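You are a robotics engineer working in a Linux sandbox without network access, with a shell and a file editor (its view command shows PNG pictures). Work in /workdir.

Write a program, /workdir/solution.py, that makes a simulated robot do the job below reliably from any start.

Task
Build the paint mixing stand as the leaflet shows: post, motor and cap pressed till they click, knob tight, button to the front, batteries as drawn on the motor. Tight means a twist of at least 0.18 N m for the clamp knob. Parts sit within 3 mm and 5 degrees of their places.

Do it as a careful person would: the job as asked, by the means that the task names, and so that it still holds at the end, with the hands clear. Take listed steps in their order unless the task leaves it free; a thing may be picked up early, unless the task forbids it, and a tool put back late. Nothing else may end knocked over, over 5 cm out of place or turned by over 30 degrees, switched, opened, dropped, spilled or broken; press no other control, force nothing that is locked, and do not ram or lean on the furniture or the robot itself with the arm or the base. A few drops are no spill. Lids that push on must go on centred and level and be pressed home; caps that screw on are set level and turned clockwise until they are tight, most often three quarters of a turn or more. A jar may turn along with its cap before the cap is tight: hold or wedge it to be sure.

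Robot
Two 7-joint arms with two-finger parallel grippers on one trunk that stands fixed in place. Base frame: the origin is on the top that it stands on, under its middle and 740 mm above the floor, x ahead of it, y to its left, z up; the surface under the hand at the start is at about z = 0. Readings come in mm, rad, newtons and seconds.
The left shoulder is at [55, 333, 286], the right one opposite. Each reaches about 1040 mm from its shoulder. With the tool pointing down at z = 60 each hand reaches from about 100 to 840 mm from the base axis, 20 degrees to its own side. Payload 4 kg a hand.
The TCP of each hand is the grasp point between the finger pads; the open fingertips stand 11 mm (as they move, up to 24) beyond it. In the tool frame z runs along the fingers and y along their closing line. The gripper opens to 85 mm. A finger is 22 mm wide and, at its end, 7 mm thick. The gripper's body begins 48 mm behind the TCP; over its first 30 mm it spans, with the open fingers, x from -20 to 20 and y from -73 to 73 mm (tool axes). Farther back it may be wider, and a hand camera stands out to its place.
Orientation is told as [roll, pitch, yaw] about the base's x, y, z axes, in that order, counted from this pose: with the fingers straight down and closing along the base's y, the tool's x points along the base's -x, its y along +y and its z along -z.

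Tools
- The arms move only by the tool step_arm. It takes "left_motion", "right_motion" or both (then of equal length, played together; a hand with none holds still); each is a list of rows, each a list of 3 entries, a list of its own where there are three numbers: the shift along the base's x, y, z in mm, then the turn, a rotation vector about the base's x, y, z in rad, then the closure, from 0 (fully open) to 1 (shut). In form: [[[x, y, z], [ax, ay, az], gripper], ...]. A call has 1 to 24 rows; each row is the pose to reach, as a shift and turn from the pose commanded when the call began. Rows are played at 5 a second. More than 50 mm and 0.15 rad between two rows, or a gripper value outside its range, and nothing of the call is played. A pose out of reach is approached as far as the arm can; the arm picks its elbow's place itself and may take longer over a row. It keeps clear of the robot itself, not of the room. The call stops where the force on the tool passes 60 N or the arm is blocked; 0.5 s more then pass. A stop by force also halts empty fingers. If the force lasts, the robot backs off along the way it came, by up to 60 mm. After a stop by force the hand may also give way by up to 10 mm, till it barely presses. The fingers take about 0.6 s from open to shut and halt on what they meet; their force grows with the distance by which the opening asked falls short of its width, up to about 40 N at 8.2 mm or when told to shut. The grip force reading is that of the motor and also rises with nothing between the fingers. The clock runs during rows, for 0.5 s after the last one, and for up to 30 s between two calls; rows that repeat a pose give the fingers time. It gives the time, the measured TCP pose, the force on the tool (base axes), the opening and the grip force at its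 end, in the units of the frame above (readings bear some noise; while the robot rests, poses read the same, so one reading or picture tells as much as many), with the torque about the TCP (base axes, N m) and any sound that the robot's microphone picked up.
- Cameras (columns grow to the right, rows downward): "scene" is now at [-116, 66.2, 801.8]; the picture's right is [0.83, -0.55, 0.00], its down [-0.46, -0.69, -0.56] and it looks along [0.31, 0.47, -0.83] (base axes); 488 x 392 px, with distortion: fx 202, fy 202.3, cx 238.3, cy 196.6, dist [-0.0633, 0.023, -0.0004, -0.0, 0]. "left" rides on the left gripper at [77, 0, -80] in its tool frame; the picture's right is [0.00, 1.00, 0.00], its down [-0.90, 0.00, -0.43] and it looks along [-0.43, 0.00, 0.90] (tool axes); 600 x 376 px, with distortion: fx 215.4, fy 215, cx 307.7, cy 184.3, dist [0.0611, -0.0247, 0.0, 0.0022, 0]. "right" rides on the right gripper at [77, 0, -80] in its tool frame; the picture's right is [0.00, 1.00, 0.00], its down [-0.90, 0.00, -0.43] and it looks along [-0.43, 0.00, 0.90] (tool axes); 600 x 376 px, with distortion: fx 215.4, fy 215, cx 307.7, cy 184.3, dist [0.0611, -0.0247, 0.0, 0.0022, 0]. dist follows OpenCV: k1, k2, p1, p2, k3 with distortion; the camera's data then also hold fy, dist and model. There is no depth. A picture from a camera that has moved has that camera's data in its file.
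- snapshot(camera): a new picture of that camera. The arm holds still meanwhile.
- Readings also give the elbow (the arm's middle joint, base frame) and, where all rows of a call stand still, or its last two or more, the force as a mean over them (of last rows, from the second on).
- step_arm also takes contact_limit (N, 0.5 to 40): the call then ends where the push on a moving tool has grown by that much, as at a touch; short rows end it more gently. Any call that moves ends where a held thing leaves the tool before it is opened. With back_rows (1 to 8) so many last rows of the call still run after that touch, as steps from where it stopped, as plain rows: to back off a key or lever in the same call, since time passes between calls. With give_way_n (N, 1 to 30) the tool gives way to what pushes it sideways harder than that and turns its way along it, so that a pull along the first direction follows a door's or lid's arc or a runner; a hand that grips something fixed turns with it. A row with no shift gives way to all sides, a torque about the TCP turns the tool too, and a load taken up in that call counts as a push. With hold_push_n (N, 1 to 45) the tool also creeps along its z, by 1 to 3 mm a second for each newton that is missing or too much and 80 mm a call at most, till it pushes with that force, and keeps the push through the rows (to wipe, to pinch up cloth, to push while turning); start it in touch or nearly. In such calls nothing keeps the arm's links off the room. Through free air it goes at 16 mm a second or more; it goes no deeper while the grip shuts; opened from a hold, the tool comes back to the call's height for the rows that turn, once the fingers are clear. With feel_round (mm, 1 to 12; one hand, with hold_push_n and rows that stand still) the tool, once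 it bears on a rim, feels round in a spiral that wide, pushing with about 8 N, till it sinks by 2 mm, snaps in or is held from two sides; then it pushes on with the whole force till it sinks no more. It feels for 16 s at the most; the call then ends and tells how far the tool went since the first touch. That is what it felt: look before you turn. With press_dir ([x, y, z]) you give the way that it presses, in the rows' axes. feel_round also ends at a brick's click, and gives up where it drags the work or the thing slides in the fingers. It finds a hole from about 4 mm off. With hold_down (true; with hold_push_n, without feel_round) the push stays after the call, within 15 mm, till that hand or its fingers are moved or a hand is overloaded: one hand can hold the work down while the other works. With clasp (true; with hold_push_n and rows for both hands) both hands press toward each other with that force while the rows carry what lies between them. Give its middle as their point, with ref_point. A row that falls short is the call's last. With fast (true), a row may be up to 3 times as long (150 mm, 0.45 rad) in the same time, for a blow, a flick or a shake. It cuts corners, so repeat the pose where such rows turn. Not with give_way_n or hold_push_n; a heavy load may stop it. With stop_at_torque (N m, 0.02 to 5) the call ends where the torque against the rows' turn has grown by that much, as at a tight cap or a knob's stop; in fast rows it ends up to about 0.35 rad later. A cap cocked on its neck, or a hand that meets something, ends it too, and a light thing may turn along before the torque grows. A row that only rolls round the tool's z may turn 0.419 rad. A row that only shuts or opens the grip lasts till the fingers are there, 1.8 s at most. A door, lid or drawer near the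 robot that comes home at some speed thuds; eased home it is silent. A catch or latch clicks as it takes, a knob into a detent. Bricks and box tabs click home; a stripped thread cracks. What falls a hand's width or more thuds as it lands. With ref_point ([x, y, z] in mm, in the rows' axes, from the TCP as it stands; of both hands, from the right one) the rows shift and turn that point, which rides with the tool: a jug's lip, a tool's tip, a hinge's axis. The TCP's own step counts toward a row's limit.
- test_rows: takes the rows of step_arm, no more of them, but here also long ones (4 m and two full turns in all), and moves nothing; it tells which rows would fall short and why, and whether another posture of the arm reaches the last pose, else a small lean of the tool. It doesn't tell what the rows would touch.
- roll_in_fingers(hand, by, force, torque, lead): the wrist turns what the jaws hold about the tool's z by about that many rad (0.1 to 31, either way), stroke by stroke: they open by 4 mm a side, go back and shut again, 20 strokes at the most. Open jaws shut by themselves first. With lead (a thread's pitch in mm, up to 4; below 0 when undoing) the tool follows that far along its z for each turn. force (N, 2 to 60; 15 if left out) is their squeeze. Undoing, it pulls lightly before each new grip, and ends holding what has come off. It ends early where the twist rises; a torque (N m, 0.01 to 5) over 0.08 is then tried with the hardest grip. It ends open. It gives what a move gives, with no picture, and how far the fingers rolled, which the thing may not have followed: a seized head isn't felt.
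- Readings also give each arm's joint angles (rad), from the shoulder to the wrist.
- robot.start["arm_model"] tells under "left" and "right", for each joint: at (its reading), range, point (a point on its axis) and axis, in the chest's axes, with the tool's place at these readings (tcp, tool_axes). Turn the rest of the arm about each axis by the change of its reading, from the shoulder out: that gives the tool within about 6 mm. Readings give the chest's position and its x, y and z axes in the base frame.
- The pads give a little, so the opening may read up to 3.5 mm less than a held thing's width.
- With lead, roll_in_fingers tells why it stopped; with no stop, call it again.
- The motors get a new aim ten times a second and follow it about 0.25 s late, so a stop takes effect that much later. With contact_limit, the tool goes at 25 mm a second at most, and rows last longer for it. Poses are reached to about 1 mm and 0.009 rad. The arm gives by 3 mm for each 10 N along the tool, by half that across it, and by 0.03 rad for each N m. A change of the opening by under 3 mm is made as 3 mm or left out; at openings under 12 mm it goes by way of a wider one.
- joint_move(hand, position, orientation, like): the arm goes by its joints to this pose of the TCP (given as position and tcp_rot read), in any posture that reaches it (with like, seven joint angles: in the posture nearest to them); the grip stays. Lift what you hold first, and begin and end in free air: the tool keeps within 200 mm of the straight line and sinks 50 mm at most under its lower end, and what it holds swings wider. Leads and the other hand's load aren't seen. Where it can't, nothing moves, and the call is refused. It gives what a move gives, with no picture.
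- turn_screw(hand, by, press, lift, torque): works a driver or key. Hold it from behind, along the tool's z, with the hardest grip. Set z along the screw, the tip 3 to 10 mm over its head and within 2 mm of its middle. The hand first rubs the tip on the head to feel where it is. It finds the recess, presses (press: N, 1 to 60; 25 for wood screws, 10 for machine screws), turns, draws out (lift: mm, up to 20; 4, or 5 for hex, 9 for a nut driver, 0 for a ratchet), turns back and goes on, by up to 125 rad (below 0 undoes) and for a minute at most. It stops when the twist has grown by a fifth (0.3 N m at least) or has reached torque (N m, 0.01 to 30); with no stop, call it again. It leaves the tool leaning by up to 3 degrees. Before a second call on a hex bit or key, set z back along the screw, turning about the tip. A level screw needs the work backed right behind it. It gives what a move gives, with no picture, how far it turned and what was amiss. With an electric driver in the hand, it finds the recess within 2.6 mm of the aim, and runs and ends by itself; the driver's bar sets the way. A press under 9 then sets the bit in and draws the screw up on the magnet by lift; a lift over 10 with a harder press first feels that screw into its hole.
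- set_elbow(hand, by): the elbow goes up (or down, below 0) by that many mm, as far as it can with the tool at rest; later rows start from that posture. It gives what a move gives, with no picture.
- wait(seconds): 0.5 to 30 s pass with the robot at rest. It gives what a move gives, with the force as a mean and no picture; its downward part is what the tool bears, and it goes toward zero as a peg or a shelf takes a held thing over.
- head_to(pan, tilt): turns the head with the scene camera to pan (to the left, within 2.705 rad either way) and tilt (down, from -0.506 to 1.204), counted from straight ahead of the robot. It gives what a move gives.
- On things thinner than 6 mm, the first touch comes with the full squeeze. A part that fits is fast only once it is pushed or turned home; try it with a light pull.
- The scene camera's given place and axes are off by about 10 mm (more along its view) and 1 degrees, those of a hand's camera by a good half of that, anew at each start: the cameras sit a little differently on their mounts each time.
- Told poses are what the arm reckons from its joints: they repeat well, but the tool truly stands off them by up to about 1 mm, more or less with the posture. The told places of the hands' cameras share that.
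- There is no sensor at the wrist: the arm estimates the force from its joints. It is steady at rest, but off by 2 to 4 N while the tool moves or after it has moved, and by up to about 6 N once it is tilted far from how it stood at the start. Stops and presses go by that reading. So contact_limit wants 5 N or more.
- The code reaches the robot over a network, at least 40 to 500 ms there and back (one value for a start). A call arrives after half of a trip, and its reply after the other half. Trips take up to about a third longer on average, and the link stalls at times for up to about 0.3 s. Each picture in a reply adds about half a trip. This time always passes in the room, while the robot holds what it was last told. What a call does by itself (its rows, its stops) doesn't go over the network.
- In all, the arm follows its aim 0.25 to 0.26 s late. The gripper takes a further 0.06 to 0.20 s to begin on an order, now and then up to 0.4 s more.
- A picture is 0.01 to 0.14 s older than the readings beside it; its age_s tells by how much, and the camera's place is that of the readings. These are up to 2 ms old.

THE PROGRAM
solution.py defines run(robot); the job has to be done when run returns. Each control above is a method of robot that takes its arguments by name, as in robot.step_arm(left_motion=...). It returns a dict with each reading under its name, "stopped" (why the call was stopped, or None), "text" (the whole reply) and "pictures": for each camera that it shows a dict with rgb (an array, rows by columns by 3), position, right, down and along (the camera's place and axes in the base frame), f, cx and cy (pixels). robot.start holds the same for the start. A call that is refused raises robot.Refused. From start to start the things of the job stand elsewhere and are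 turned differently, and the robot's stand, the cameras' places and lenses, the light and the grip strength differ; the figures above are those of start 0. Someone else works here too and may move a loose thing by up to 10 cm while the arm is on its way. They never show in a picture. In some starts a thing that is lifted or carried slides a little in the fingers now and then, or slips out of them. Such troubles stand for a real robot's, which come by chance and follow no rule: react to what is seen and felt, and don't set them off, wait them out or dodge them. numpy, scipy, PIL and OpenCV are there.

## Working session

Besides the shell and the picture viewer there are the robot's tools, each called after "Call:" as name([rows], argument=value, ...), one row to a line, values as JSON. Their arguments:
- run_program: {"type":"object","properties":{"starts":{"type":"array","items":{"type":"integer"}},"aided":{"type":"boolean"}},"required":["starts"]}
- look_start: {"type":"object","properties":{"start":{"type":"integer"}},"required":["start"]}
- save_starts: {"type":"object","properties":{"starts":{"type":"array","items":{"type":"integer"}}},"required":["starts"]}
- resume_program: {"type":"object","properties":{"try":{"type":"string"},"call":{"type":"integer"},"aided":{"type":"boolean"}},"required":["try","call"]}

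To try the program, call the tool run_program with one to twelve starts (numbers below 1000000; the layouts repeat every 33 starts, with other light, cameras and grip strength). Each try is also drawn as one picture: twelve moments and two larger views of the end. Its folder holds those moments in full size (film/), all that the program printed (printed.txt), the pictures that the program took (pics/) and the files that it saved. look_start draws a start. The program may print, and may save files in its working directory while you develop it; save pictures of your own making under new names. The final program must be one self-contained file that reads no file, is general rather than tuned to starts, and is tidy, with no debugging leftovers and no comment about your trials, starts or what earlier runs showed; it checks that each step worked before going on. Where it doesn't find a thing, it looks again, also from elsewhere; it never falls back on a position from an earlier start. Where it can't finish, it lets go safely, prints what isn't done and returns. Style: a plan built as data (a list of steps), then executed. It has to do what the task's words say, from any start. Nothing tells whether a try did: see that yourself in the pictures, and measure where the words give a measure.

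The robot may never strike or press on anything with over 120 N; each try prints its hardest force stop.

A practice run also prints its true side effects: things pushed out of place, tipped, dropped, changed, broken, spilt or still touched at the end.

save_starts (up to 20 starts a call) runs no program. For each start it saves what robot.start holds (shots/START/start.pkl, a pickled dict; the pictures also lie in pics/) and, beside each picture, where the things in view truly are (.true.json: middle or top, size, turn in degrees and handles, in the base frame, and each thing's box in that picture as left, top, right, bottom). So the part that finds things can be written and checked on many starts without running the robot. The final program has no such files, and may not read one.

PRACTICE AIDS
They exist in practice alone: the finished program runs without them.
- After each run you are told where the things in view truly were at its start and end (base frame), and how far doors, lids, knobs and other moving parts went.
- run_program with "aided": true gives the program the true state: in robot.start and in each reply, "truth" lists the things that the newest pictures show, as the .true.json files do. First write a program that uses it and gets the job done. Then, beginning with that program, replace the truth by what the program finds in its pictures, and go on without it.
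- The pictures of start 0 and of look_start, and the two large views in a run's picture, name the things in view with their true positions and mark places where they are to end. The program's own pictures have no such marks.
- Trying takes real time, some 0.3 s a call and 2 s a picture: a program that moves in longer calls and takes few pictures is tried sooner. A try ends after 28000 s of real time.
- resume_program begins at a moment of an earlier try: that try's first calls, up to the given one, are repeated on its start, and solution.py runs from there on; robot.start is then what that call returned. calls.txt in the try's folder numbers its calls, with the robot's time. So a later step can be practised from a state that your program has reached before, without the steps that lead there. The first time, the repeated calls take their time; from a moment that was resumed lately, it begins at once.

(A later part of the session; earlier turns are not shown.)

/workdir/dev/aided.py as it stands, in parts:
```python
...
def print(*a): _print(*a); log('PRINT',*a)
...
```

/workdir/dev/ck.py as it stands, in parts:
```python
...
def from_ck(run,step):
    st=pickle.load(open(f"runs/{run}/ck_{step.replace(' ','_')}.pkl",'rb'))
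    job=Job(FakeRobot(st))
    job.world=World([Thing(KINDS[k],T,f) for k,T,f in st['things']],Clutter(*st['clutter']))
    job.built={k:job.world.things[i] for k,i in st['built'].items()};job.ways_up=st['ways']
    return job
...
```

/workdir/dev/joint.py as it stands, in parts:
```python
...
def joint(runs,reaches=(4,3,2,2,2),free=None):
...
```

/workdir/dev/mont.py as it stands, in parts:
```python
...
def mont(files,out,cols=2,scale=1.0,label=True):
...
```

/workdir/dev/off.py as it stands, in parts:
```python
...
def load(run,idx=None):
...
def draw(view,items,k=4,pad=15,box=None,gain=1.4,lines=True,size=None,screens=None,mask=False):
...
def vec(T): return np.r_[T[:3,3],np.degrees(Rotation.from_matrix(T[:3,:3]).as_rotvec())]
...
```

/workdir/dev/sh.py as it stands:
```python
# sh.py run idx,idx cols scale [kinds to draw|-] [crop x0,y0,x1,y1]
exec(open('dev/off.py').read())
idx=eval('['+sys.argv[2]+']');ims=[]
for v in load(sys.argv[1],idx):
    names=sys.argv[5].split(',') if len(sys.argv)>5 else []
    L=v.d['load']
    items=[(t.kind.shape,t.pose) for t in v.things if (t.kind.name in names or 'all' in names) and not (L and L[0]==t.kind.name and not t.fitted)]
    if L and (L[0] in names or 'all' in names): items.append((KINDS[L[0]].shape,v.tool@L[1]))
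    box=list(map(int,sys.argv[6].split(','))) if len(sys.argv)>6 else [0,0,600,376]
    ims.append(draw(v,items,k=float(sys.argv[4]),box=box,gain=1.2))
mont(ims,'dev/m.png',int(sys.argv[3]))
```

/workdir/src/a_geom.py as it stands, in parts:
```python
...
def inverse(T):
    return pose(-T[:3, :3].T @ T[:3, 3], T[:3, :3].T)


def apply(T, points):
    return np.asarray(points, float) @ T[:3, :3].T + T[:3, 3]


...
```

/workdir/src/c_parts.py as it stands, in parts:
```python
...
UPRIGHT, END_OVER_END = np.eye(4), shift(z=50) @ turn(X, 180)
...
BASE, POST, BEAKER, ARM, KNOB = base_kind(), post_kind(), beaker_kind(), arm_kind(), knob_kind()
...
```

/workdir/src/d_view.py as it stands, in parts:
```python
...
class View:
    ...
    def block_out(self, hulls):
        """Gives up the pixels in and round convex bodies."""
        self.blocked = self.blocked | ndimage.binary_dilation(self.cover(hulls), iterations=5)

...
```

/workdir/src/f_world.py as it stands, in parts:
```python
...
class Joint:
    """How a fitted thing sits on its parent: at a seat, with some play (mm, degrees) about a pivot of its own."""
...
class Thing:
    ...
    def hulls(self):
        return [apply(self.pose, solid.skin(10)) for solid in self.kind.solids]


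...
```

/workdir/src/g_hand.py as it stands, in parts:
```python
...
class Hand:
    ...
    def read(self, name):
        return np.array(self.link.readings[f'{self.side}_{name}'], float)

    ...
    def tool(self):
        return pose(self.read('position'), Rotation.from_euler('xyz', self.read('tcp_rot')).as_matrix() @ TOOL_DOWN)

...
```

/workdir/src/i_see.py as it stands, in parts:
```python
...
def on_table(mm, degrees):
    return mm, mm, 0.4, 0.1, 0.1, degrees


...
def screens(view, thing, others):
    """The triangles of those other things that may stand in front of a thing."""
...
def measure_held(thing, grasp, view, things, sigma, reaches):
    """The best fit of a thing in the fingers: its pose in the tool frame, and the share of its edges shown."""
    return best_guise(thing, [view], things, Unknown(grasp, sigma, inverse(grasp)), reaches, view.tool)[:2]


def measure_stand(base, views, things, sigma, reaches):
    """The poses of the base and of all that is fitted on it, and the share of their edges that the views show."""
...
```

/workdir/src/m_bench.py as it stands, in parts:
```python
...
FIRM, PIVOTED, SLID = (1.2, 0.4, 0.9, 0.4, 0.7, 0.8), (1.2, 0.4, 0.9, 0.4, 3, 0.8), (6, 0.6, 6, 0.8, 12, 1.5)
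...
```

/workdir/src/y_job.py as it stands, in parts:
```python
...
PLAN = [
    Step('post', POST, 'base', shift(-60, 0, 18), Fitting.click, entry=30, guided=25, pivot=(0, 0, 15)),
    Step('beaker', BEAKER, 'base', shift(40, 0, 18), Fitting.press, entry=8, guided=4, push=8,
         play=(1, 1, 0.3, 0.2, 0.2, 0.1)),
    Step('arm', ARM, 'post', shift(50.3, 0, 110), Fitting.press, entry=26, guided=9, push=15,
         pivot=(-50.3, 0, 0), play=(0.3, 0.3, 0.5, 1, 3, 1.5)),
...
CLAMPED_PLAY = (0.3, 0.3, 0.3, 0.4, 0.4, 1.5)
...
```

```bash
cd /workdir && cat src/d_view.py src/k_eyes.py
```

```text
# ----------------------------------------------------------------------------
# Pictures, and fitting shapes to their edges
# ----------------------------------------------------------------------------

CAMERA_MOUNT = pose((77, 0, -80), np.array(
    [[0, -math.cos(0.445), -math.sin(0.445)], [1, 0, 0], [0, -math.sin(0.445), math.cos(0.445)]]))
BALL = unit(np.array(list(itertools.product((-1, -0.4, 0.4, 1), repeat=3))))


class View:
    """One picture of a hand's camera, with its lens and the robot as it stood."""

    def __init__(self, picture, side, tool, opening, spheres):
        self.smooth = cv2.GaussianBlur(np.asarray(picture['rgb'], np.float32), (0, 0), 0.6)
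        self.focal = np.array([picture['f'], picture.get('fy', picture['f'])], float)
        self.centre = np.array([picture['cx'], picture['cy']], float)
        self.dist = np.array(picture.get('dist', np.zeros(5)), float)
        self.camera = tool @ CAMERA_MOUNT
        self.side, self.tool, self.opening, self.spheres = side, tool, opening, spheres
        self.blocked = np.zeros(self.smooth.shape[:2], bool)
        self.paints = None

    def mount(self, correction, margin):
        """Corrects the camera's pose, and blocks out the robot with a margin in mm."""
        self.camera = self.tool @ CAMERA_MOUNT @ correction
        pads, links, body = gripper(round(min(self.opening, FULL_OPENING)))
        hulls = [apply(self.tool, solid.skin(12))[:, None] + margin * BALL[::3] for solid in pads + links + body[:2]]
        self.blocked = self.cover(hulls + [sphere[:3] + (sphere[3] + margin) * BALL for sphere in self.spheres])
        return self

    def block_out(self, hulls):
        """Gives up the pixels in and round convex bodies."""
        self.blocked = self.blocked | ndimage.binary_dilation(self.cover(hulls), iterations=5)

    def cover(self, hulls):
        """The pixels in which convex bodies show, each given by points."""
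        mask = np.zeros(self.smooth.shape[:2], np.uint8)
        for hull in hulls:
            local = apply(inverse(self.camera), hull.reshape(-1, 3))
            local = local[local[:, 2] > 5]
            if len(local) > 2:
                cv2.fillConvexPoly(mask, cv2.convexHull(np.rint(self.pixels(local)).astype(np.int32)), 1)
        return mask > 0

    def pixels(self, local):
        """Pixels of points given in the camera's own frame."""
        depth = np.maximum(local[..., 2], 1.0)
        x, y = local[..., 0] / depth, local[..., 1] / depth
        r = np.minimum(x * x + y * y, 3.2)
        k1, k2, p1, p2, k3 = self.dist
        gain = 1 + r * (k1 + r * (k2 + r * k3))
        a, b = np.clip(x, -2, 2), np.clip(y, -2, 2)
        u = x * gain + 2 * p1 * a * b + p2 * (r + 2 * a * a)
        v = y * gain + p1 * (r + 2 * b * b) + 2 * p2 * a * b
        return np.stack([u, v], -1) * self.focal + self.centre

    def project(self, points, camera=None):
        """Pixels of base-frame points, and whether each lies in the clear part of the picture."""
        local = apply(inverse(self.camera if camera is None else camera), points)
        uv = self.pixels(local)
        height, width = self.blocked.shape
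        u, v = np.rint(uv[..., 0]).astype(int), np.rint(uv[..., 1]).astype(int)
        seen = (local[..., 2] > 15) & (u > 2) & (u < width - 3) & (v > 2) & (v < height - 3)
        seen &= ~self.blocked[np.clip(v, 0, height - 1), np.clip(u, 0, width - 1)]
        return uv, seen

    def sample(self, image, uv):
        flat = np.asarray(uv, np.float32).reshape(-1, 2)
        padded = np.pad(flat, ((0, -len(flat) % 512), (0, 0))).reshape(-1, 512, 2)
        values = cv2.remap(image, padded, None, cv2.INTER_LINEAR, borderMode=cv2.BORDER_REPLICATE)
        return values.reshape((-1,) + image.shape[2:])[:len(flat)].reshape(uv.shape[:-1] + image.shape[2:])


@dataclass
class Marks:
    """Points on the visible edges of a shape, each with the picture's edges found across it."""
    edge: np.ndarray
    along: np.ndarray
    points: np.ndarray
    normal: np.ndarray
    found: np.ndarray
    strength: np.ndarray
    weight: np.ndarray


def mark_edges(view, camera, shape, T, reach, screens=None, spacing=5.0):
    """Looks for picture edges within reach pixels of the shape's edges at pose T."""
    to_camera = inverse(camera) @ T
    eye = inverse(to_camera)[:3, 3]
    facing = np.einsum('ekj,ej->ek', shape.normals, eye - shape.ends.mean(1)) > 0
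    shown = np.flatnonzero(np.where(shape.sharp, facing.any(1), facing[:, 0] != facing[:, 1]))
    ends = view.pixels(apply(to_camera, shape.ends[shown]))
    length = np.minimum(np.linalg.norm(ends[:, 1] - ends[:, 0], axis=1), 400)
    count = np.where(length > 1.2, np.maximum(1, np.rint(length / spacing)), 0).astype(int)
    edge = np.repeat(shown, count)
    along = (np.arange(len(edge)) - np.repeat(np.cumsum(count) - count, count) + 0.5) / np.repeat(count, count)
    span = np.repeat(length / np.maximum(count, 1), count)
    direction = shape.ends[edge, 1] - shape.ends[edge, 0]
    points = shape.ends[edge, 0] + along[:, None] * direction
    uv, keep = view.project(apply(T, points), camera)
    keep[keep] = ~hidden(eye, points[keep], shape.triangles)
    if screens is not None:
        keep[keep] = ~hidden(camera[:3, 3], apply(T, points[keep]), screens, margin=1.5)
    if not keep.any():
        return None
    edge, along, points, uv, span, direction = (a[keep] for a in (edge, along, points, uv, span, direction))
    tangent = unit(view.pixels(apply(to_camera, points + 0.1 * unit(direction))) - uv)
    normal = tangent[:, ::-1] * [1, -1]

    offsets = np.arange(-math.ceil(reach) - 1.5, math.ceil(reach) + 1.6, 0.5)
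    sideways = np.linspace(-0.4, 0.4, 5)[None, :, None] * span[:, None, None] * tangent[:, None]
    grid = uv[:, None, None] + sideways[:, :, None] + offsets[None, None, :, None] * normal[:, None, None]
    profile = view.sample(view.smooth, grid).mean(1)
    slope = np.linalg.norm(profile[:, 2:] - profile[:, :-2], axis=2)
    left, middle, right = slope[:, :-2], slope[:, 1:-1], slope[:, 2:]
    peak = np.where((middle >= left) & (middle > right), middle, 0)
    place = offsets[2:-2] + 0.25 * (left - right) / np.minimum(left - 2 * middle + right, -1e-6)
    best = np.argsort(-peak, axis=1)[:, :4]
    found = np.take_along_axis(place, best, 1) + np.einsum('ij,ij->i', uv, normal)[:, None]

    between = uv[None] - uv[:, None]
    across = np.abs(np.einsum('ijk,ik->ij', between, normal))
    crowded = ((np.abs(np.einsum('ijk,ik->ij', between, tangent)) < 0.6 * spacing)
               & (np.abs(tangent @ tangent.T) > 0.9) & (across > 0.7) & (across < 2.6) & (edge[None] != edge[:, None])
               & (np.abs(np.einsum('ijk,ik->ij', between, tangent)) < 3 * across))
    weight = np.minimum(span / spacing, 1.0) * np.where(crowded.any(1), 0.15, 1.0)
    return Marks(edge, along, points, normal, found, np.take_along_axis(peak, best, 1), weight)


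def match(marks, uv, spread):
    """For marks now lying at uv: the offset to the likeliest picture edge, and how far to trust it."""
    offset = marks.found - np.einsum('ij,ij->i', uv, marks.normal)[:, None]
    clear = marks.strength ** 2 / (marks.strength ** 2 + 5.0 ** 2)
    likely = clear * (marks.strength + 1e-6) ** 0.3 * np.exp(-0.5 * (offset / spread) ** 2)
    pick = np.argmax(likely, axis=1)[:, None]
    offset, clear = np.take_along_axis(offset, pick, 1)[:, 0], np.take_along_axis(clear, pick, 1)[:, 0]
    return offset, clear * np.exp(-0.5 * (offset / spread) ** 2)


class Unknown:
    """A pose to be found: thought to be T, give or take sigma (mm, degrees) along and about the axes of a frame on it."""

    def __init__(self, T, sigma, frame=np.eye(4)):
        self.origin, self.back = T @ frame, inverse(frame)
        self.scale = np.r_[sigma[:3], np.radians(sigma[3:])].astype(float)
        self.x = np.zeros(6)

    @property
    def frame(self):
        return self.origin @ nudge(self.x * self.scale)

    @property
    def pose(self):
        return self.frame @ self.back


def chained(unknowns, start=np.eye(4)):
    return functools.reduce(np.matmul, [unknown.pose for unknown in unknowns], start)


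@dataclass
class Sighting:
    """A shape in a view. Its pose is that of the places, one upon the other, seen from the carrier.

    The errors are unknown moves of the camera."""
    view: View
    shape: Shape
    places: tuple
    screens: np.ndarray = None
    errors: tuple = ()
    carrier: np.ndarray = field(default_factory=lambda: np.eye(4))
    marks: Marks = None
    support: float = 0.0
    count: float = 0.0

    @property
    def camera(self):
        return chained(self.errors, self.view.camera)

    def linearise(self, spread):
        """The marks' offsets from the picture's edges, their weights, and their slopes for each unknown."""
        marks, from_carrier = self.marks, inverse(self.camera) @ self.carrier
        local = apply(chained(self.places, from_carrier), marks.points)
        uv = self.view.pixels(local)
        across = np.einsum('ikj,ij->ik', self.view.pixels(local[:, None] + 0.01 * np.eye(3)) - uv[:, None],
                           marks.normal) / 0.01
        slopes = []
        for k, place in enumerate(self.places):
            frame = chained(self.places[:k], from_carrier) @ place.frame
            slopes.append(np.c_[across @ frame[:3, :3], np.cross(local - frame[:3, 3], across) @ frame[:3, :3]] * place.scale)
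        slopes += [-np.c_[across, np.cross(local, across)] * error.scale for error in self.errors]
        offset, trust = match(marks, uv, spread)
        self.support, self.count = marks.weight @ match(marks, uv, 0.8)[1], marks.weight.sum()
        return offset, marks.weight * trust / max(spread, 0.6) ** 2, np.concatenate(slopes, 1)


def adjust(sightings, reaches):
    """Moves the unknowns till the shapes' edges lie on those of the pictures. Returns the share that do."""
    unknowns = list(dict.fromkeys(u for s in sightings for u in s.places + s.errors))
    for reach in reaches:
        for s in sightings:
            s.marks = mark_edges(s.view, s.camera, s.shape, chained(s.places, s.carrier), reach, s.screens)
            s.support = s.count = 0.0
        for spread in np.geomspace(0.7 * reach, 0.3 * reach, 4):
            information, pull = np.eye(6 * len(unknowns)), -np.concatenate([u.x for u in unknowns])
            for s in (s for s in sightings if s.marks):
                offset, weight, slope = s.linearise(spread)
                index = np.concatenate([6 * unknowns.index(u) + np.arange(6) for u in s.places + s.errors])
                information[np.ix_(index, index)] += slope.T @ (slope * weight[:, None])
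                pull[index] += slope.T @ (weight * offset)
            for unknown, step in zip(unknowns, np.linalg.solve(information, pull).reshape(-1, 6)):
                unknown.x = unknown.x + step
    return sum(s.support for s in sightings) / max(sum(s.count for s in sightings), 1e-6)
# ----------------------------------------------------------------------------
# The hands' cameras
# ----------------------------------------------------------------------------

MOUNT_SIGMA = (6, 6, 6, 0.7, 0.7, 0.7)


class Eyes:
    def __init__(self, link, hands):
        self.link, self.hands = link, hands
        self.mounts = {hand.side: np.eye(4) for hand in hands}
        self.margin, self.tables = 8.0, {}

    def snap(self, hand):
        picture = self.link.call('snapshot', camera=hand.side)['pictures'][hand.side]
        spheres = np.concatenate([each.chain.spheres(each.joints, each is not hand) for each in self.hands])
        return self.develop(View(picture, hand.side, hand.tool, hand.opening, spheres))

    def develop(self, view):
        view.mount(self.mounts[view.side], self.margin)
        if view.side in self.tables:
            sort_paints(view, self.tables[view.side])
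        return view

    def learn_table(self, views):
        """Learns the colour in which each camera shows the table."""
        for side in {view.side for view in views}:
            self.tables[side] = table_tone([view for view in views if view.side == side])
        for view in views:
            self.develop(view)

    def calibrate(self, views, things):
        """Finds how the cameras sit on their mounts, together with the places of the things."""
        errors = {side: Unknown(np.eye(4), MOUNT_SIGMA) for side in self.mounts}
        places = {thing: place_of(thing, on_table(5, 4)) for thing in things}
        sightings = []
        for view in views:
            shake = Unknown(np.eye(4), POSTURE_SIGMA)
            sightings += [Sighting(view, thing.kind.shape, (place,), screens(view, thing, things), (errors[view.side], shake))
                          for thing, place in places.items() if view.project(thing.middle)[1]]
        adjust(sightings, (12, 8, 5, 3, 2, 2))
        for thing, place in places.items():
            thing.pose = flattened(place.pose, thing.pose)
        self.mounts, self.margin = {side: self.mounts[side] @ errors[side].pose for side in errors}, 1.5
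        for view in views:
            self.develop(view)
```

```bash
cd /workdir && python dev/sh.py 025_start59 37,38,39,40 2 1.6 base,post,beaker
```

```text
(no output)
```

View /workdir/dev/m.png

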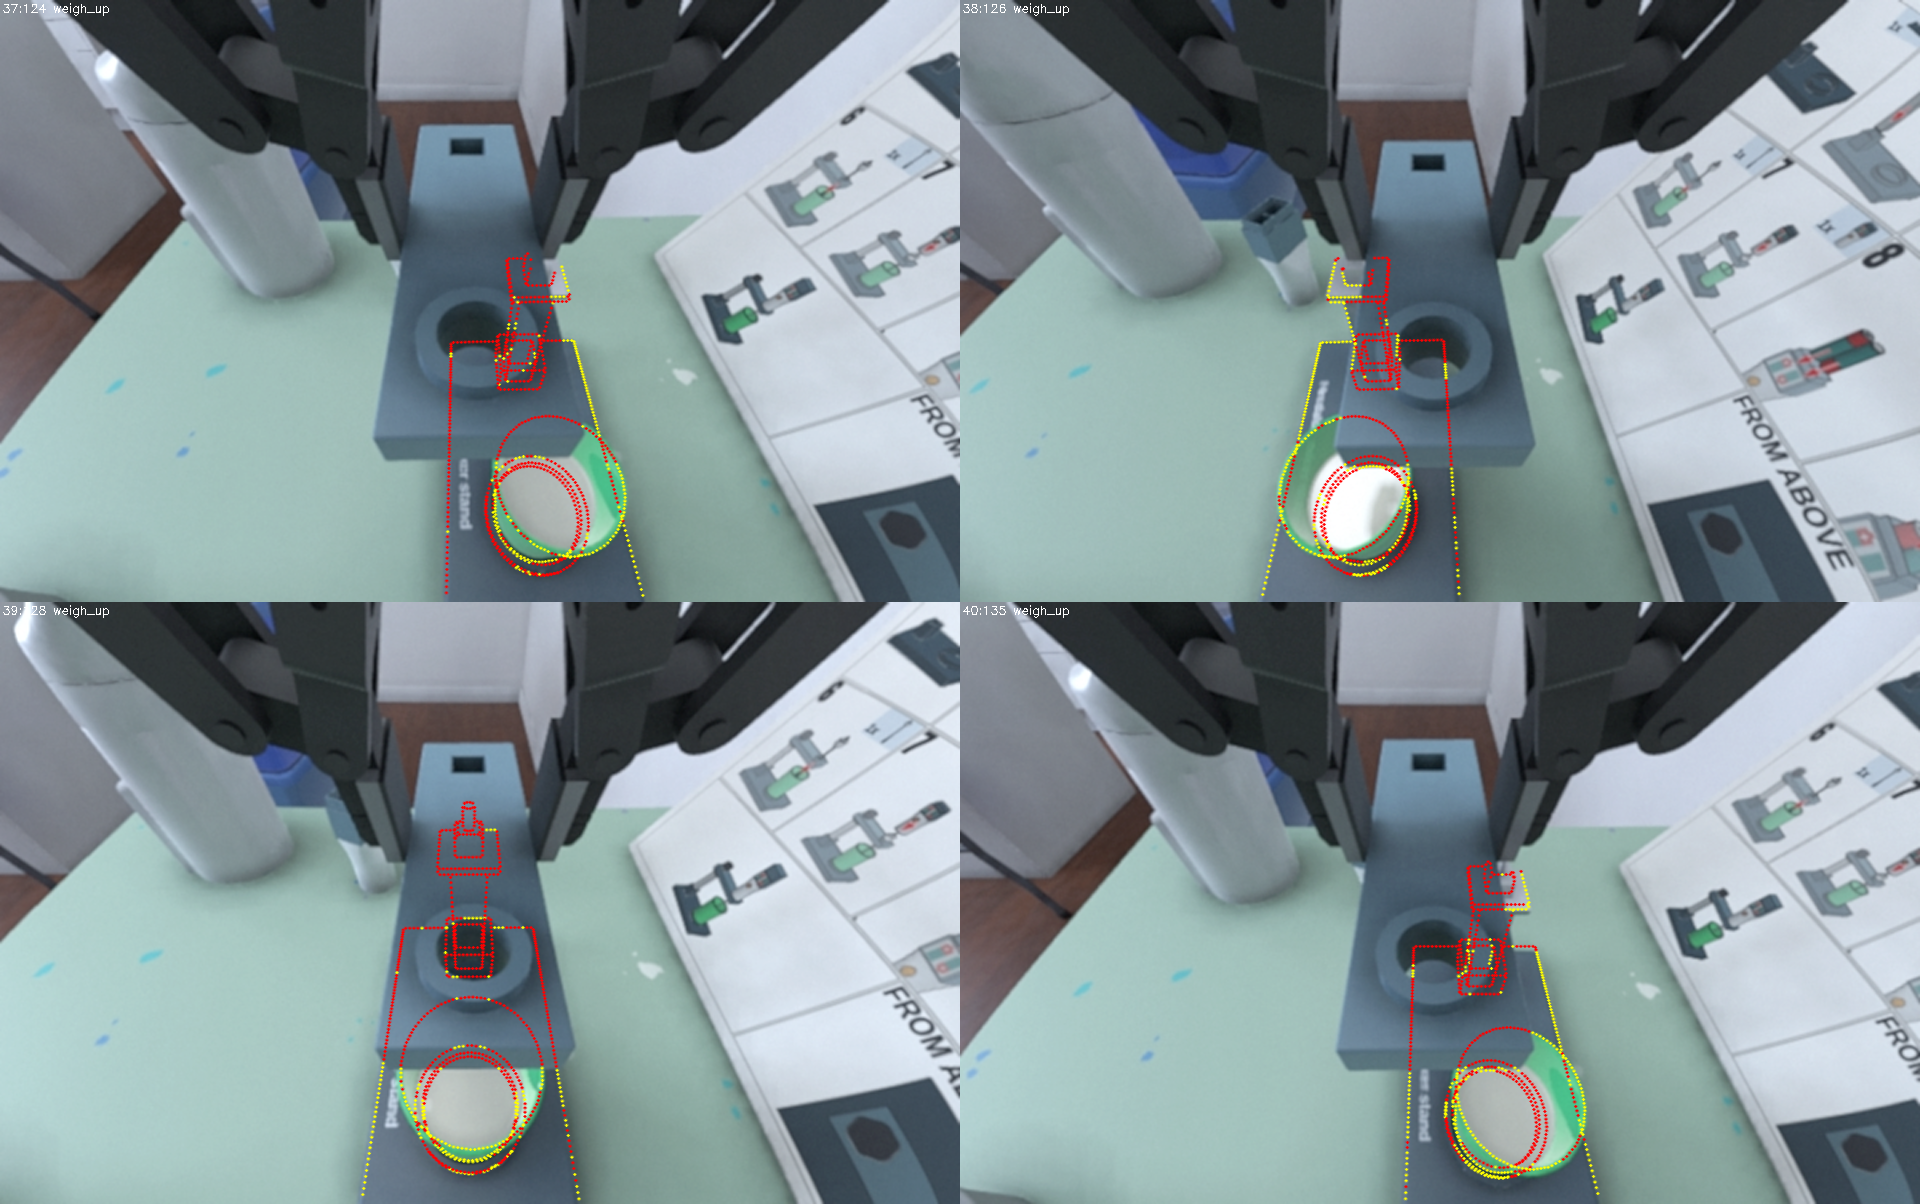

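```bash
cd /workdir && cat dev/ck.py dev/truth.py; cat > dev/u1.py <<'E'
exec(open('dev/ck.py').read())
run='025_start59'
V=load(run,[37,38,39])
job=from_ck(run,'arm')
for v in V:
    L=v.d['load'];t=Thing(ARM,v.tool@L[1])
    g,s=measure_held(t,L[2],v,[x for x in job.world.things if x.kind is not ARM],SLID,(24,16,10,6,4,2.5,2));t.pose=v.tool@g
    v.block_out(t.hulls())
things=[t for t in job.world.things if t.kind is not ARM]
ims=[]
for views in (V[:2],V):
    poses,s=measure_stand(job.base,views,things,on_table(1.5,1),(8,5,3,2,2))
    print(s,[(t.kind.name,vec(T)) for t,T in poses.items()])
    for t,T in poses.items(): t.pose=T
for v in V:
    ims.append(np.concatenate([draw(v,[(t.kind.shape,t.pose)],k=4,box=[180,0,420,200],gain=1.3,screens=screens(v,t,things),mask=True) for t in things if t.kind in(BASE,)],1))
    ims.append(np.concatenate([draw(v,[(t.kind.shape,t.pose)],k=4,box=[180,0,420,200],gain=1.3,screens=screens(v,t,things),mask=True) for t in things if t.kind in(BEAKER,)],1))
mont(ims[:4],'dev/m.png',2)
E
python dev/u1.py
```

```text
exec(open('dev/off.py').read())
class FakeRobot:
    Refused=RuntimeError
    def __init__(s,st): s.start=dict(_st);s.start['arm_model']=st['model']
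def from_ck(run,step):
    st=pickle.load(open(f"runs/{run}/ck_{step.replace(' ','_')}.pkl",'rb'))
    job=Job(FakeRobot(st))
    job.world=World([Thing(KINDS[k],T,f) for k,T,f in st['things']],Clutter(*st['clutter']))
    job.built={k:job.world.things[i] for k,i in st['built'].items()};job.ways_up=st['ways']
    return job
def step_of(n): return next(s for s in PLAN if s.name==n)
def fmt(c): return ' '.join(f"{x.hand.side[0]}{180-lean(x.pick.tool):.0f}/{180-lean(x.place.tool):.0f}:{x.merit:.1f}" for x in c)
NAMES={'green mixing beaker':BEAKER,'mixer arm':ARM,'long whisk':WHISK,'red-tipped battery':BATTERY,'square post':POST,'clamp knob':KNOB,'mixer motor':MOTOR,'battery cap':CAP,'whisk holder':HOLDER,'mixer stand base':BASE}
def true_pose(t):
    k=NAMES[t['name']];h=t['size'][2] if k is not CAP else 24.5
    tilt=t['tilt']
    if k is MOTOR and 95<tilt<103: tilt=99.2
    if k is POST and 84<tilt<89: tilt=86.7
    T=shift(*t['centre'])@turn(Z,t['yaw'])@turn(X,tilt)@shift(0,-1.0*(k is MOTOR and 0),-h/2)
    if tilt==0 and t['foot_top_z'][0]<1.5: T[2,3]=0
    if k is MOTOR and tilt==99.2: T[2,3]=27.9
    if k is POST and tilt==86.7: T[2,3]=10.0
    return T
def true_clutter(ts):
    cells=Clutter.cells();H=np.zeros(cells.shape[:2]);bare=np.ones(H.shape,bool)
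    base=[t for t in ts if t['name']=='mixer stand base'][0]
    bare&=(cells[...,1]<base['centre'][1]+280)&(cells[...,0]>-60)&(cells[...,1]>base['centre'][1]-420)
    for t in ts:
        if t['name'] in NAMES: continue
        T=shift(*t['centre'][:2])@turn(Z,t['yaw'])
        p=apply(inverse(T),np.dstack([cells,0*H]))
        m=(np.abs(p[...,0])<t['size'][0]/2+5)&(np.abs(p[...,1])<t['size'][1]/2+5)
        top=t['foot_top_z'][1]+0*H
        if 'leaflet' in t['name']: top=np.minimum(top,15+(p[...,1]+t['size'][1]/2+5)*2.8)
        H[m]=np.maximum(H[m],top[m]);bare[m]=False
    bare&=cells[...,0]<470
    return Clutter(H,bare)Traceback (most recent call last):
  File "/workdir/dev/u1.py", line 12, in <module>
    poses,s=measure_stand(job.base,views,things,on_table(1.5,1),(8,5,3,2,2))
            ~~~~~~~~~~~~~^^^^^^^^^^^^^^^^^^^^^^^^^^^^^^^^^^^^^^^^^^^^^^^^^^^
  File "/workdir/src/i_see.py", line 74, in measure_stand
    sightings += [Sighting(view, thing.kind.shape, places_of(thing), screens(view, thing, things), (shake,))
                                                   ~~~~~~~~~^^^^^^^
  File "/workdir/src/i_see.py", line 68, in places_of
    places[thing] = places_of(joint.parent) + (Unknown(joint.seat, joint.play, shift(*joint.pivot)),)
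                              ^^^^^^^^^^^^
AttributeError: 'NoneType' object has no attribute 'parent'
```

View /workdir/dev/m.png

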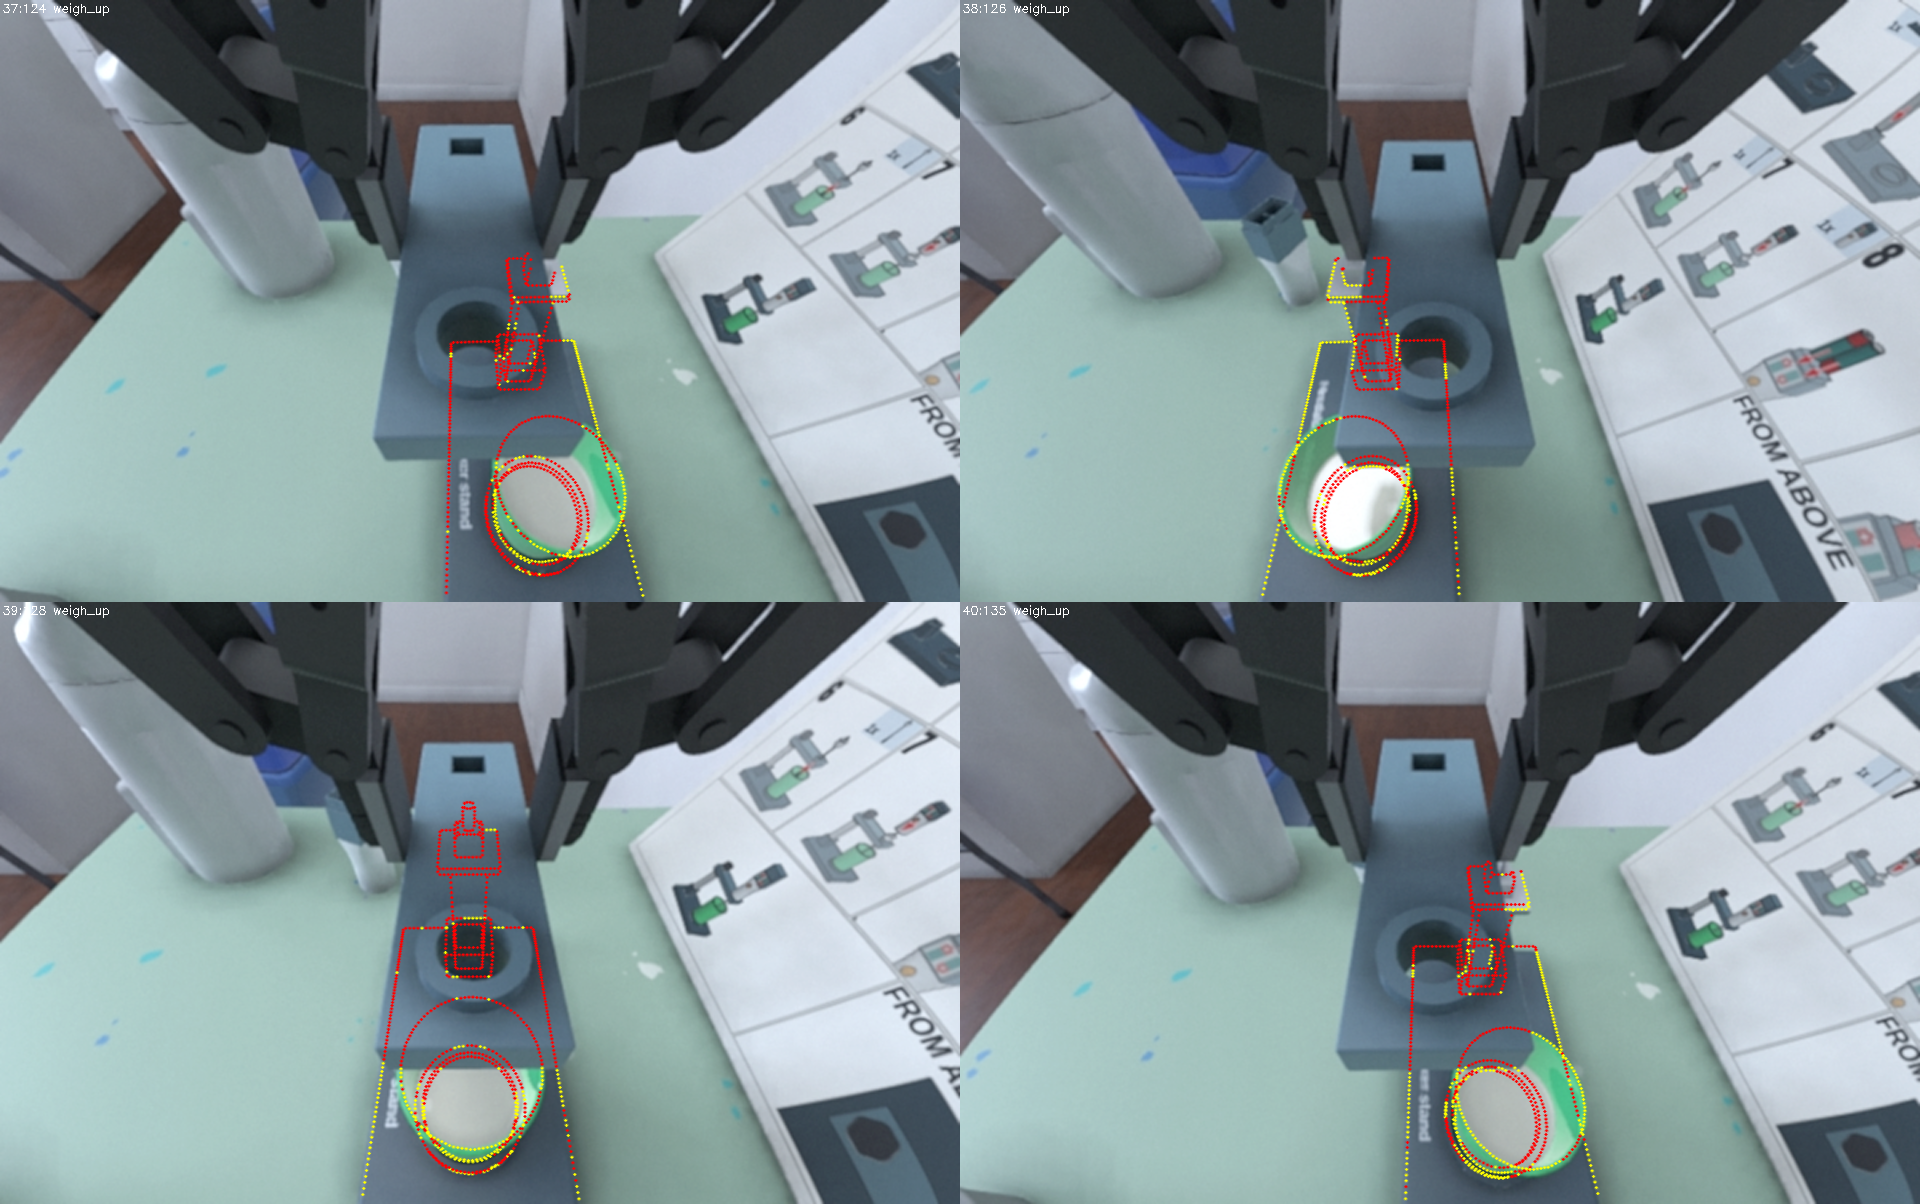

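```bash
cd /workdir && python - <<'E'
s=open('dev/ck.py').read()
s=s.replace("job.ways_up=st['ways']\n","""job.ways_up=st['ways']
    for sp in PLAN:
        if sp.name in job.built:
            w=st['ways'].get(sp.name,UPRIGHT);job.built[sp.name].joint=Joint(job.built[sp.parent],sp.seat@w,apply(inverse(w),sp.pivot),sp.play)
    if 'knob' in job.built: job.built['arm'].joint.play=CLAMPED_PLAY
""")
open('dev/ck.py','w').write(s)
E
python dev/u1.py
```

```text
0.675618199137021 [('base', array([295.71, 126.99,   0.  ,   0.  ,   0.  , -89.71])), ('beaker', array([295.91,  86.37,  17.88,  -0.2 ,  -0.13, -89.71])), ('post', array([295.43, 186.99,  17.97,   0.38,  -0.06, -89.73]))]
0.6589857100325646 [('base', array([295.69, 130.01,   0.  ,   0.  ,   0.  , -89.74])), ('beaker', array([295.92,  86.36,  17.86,  -0.3 ,  -0.19, -89.75])), ('post', array([295.42, 190.  ,  18.06,   0.27,  -0.22, -89.84]))]
```

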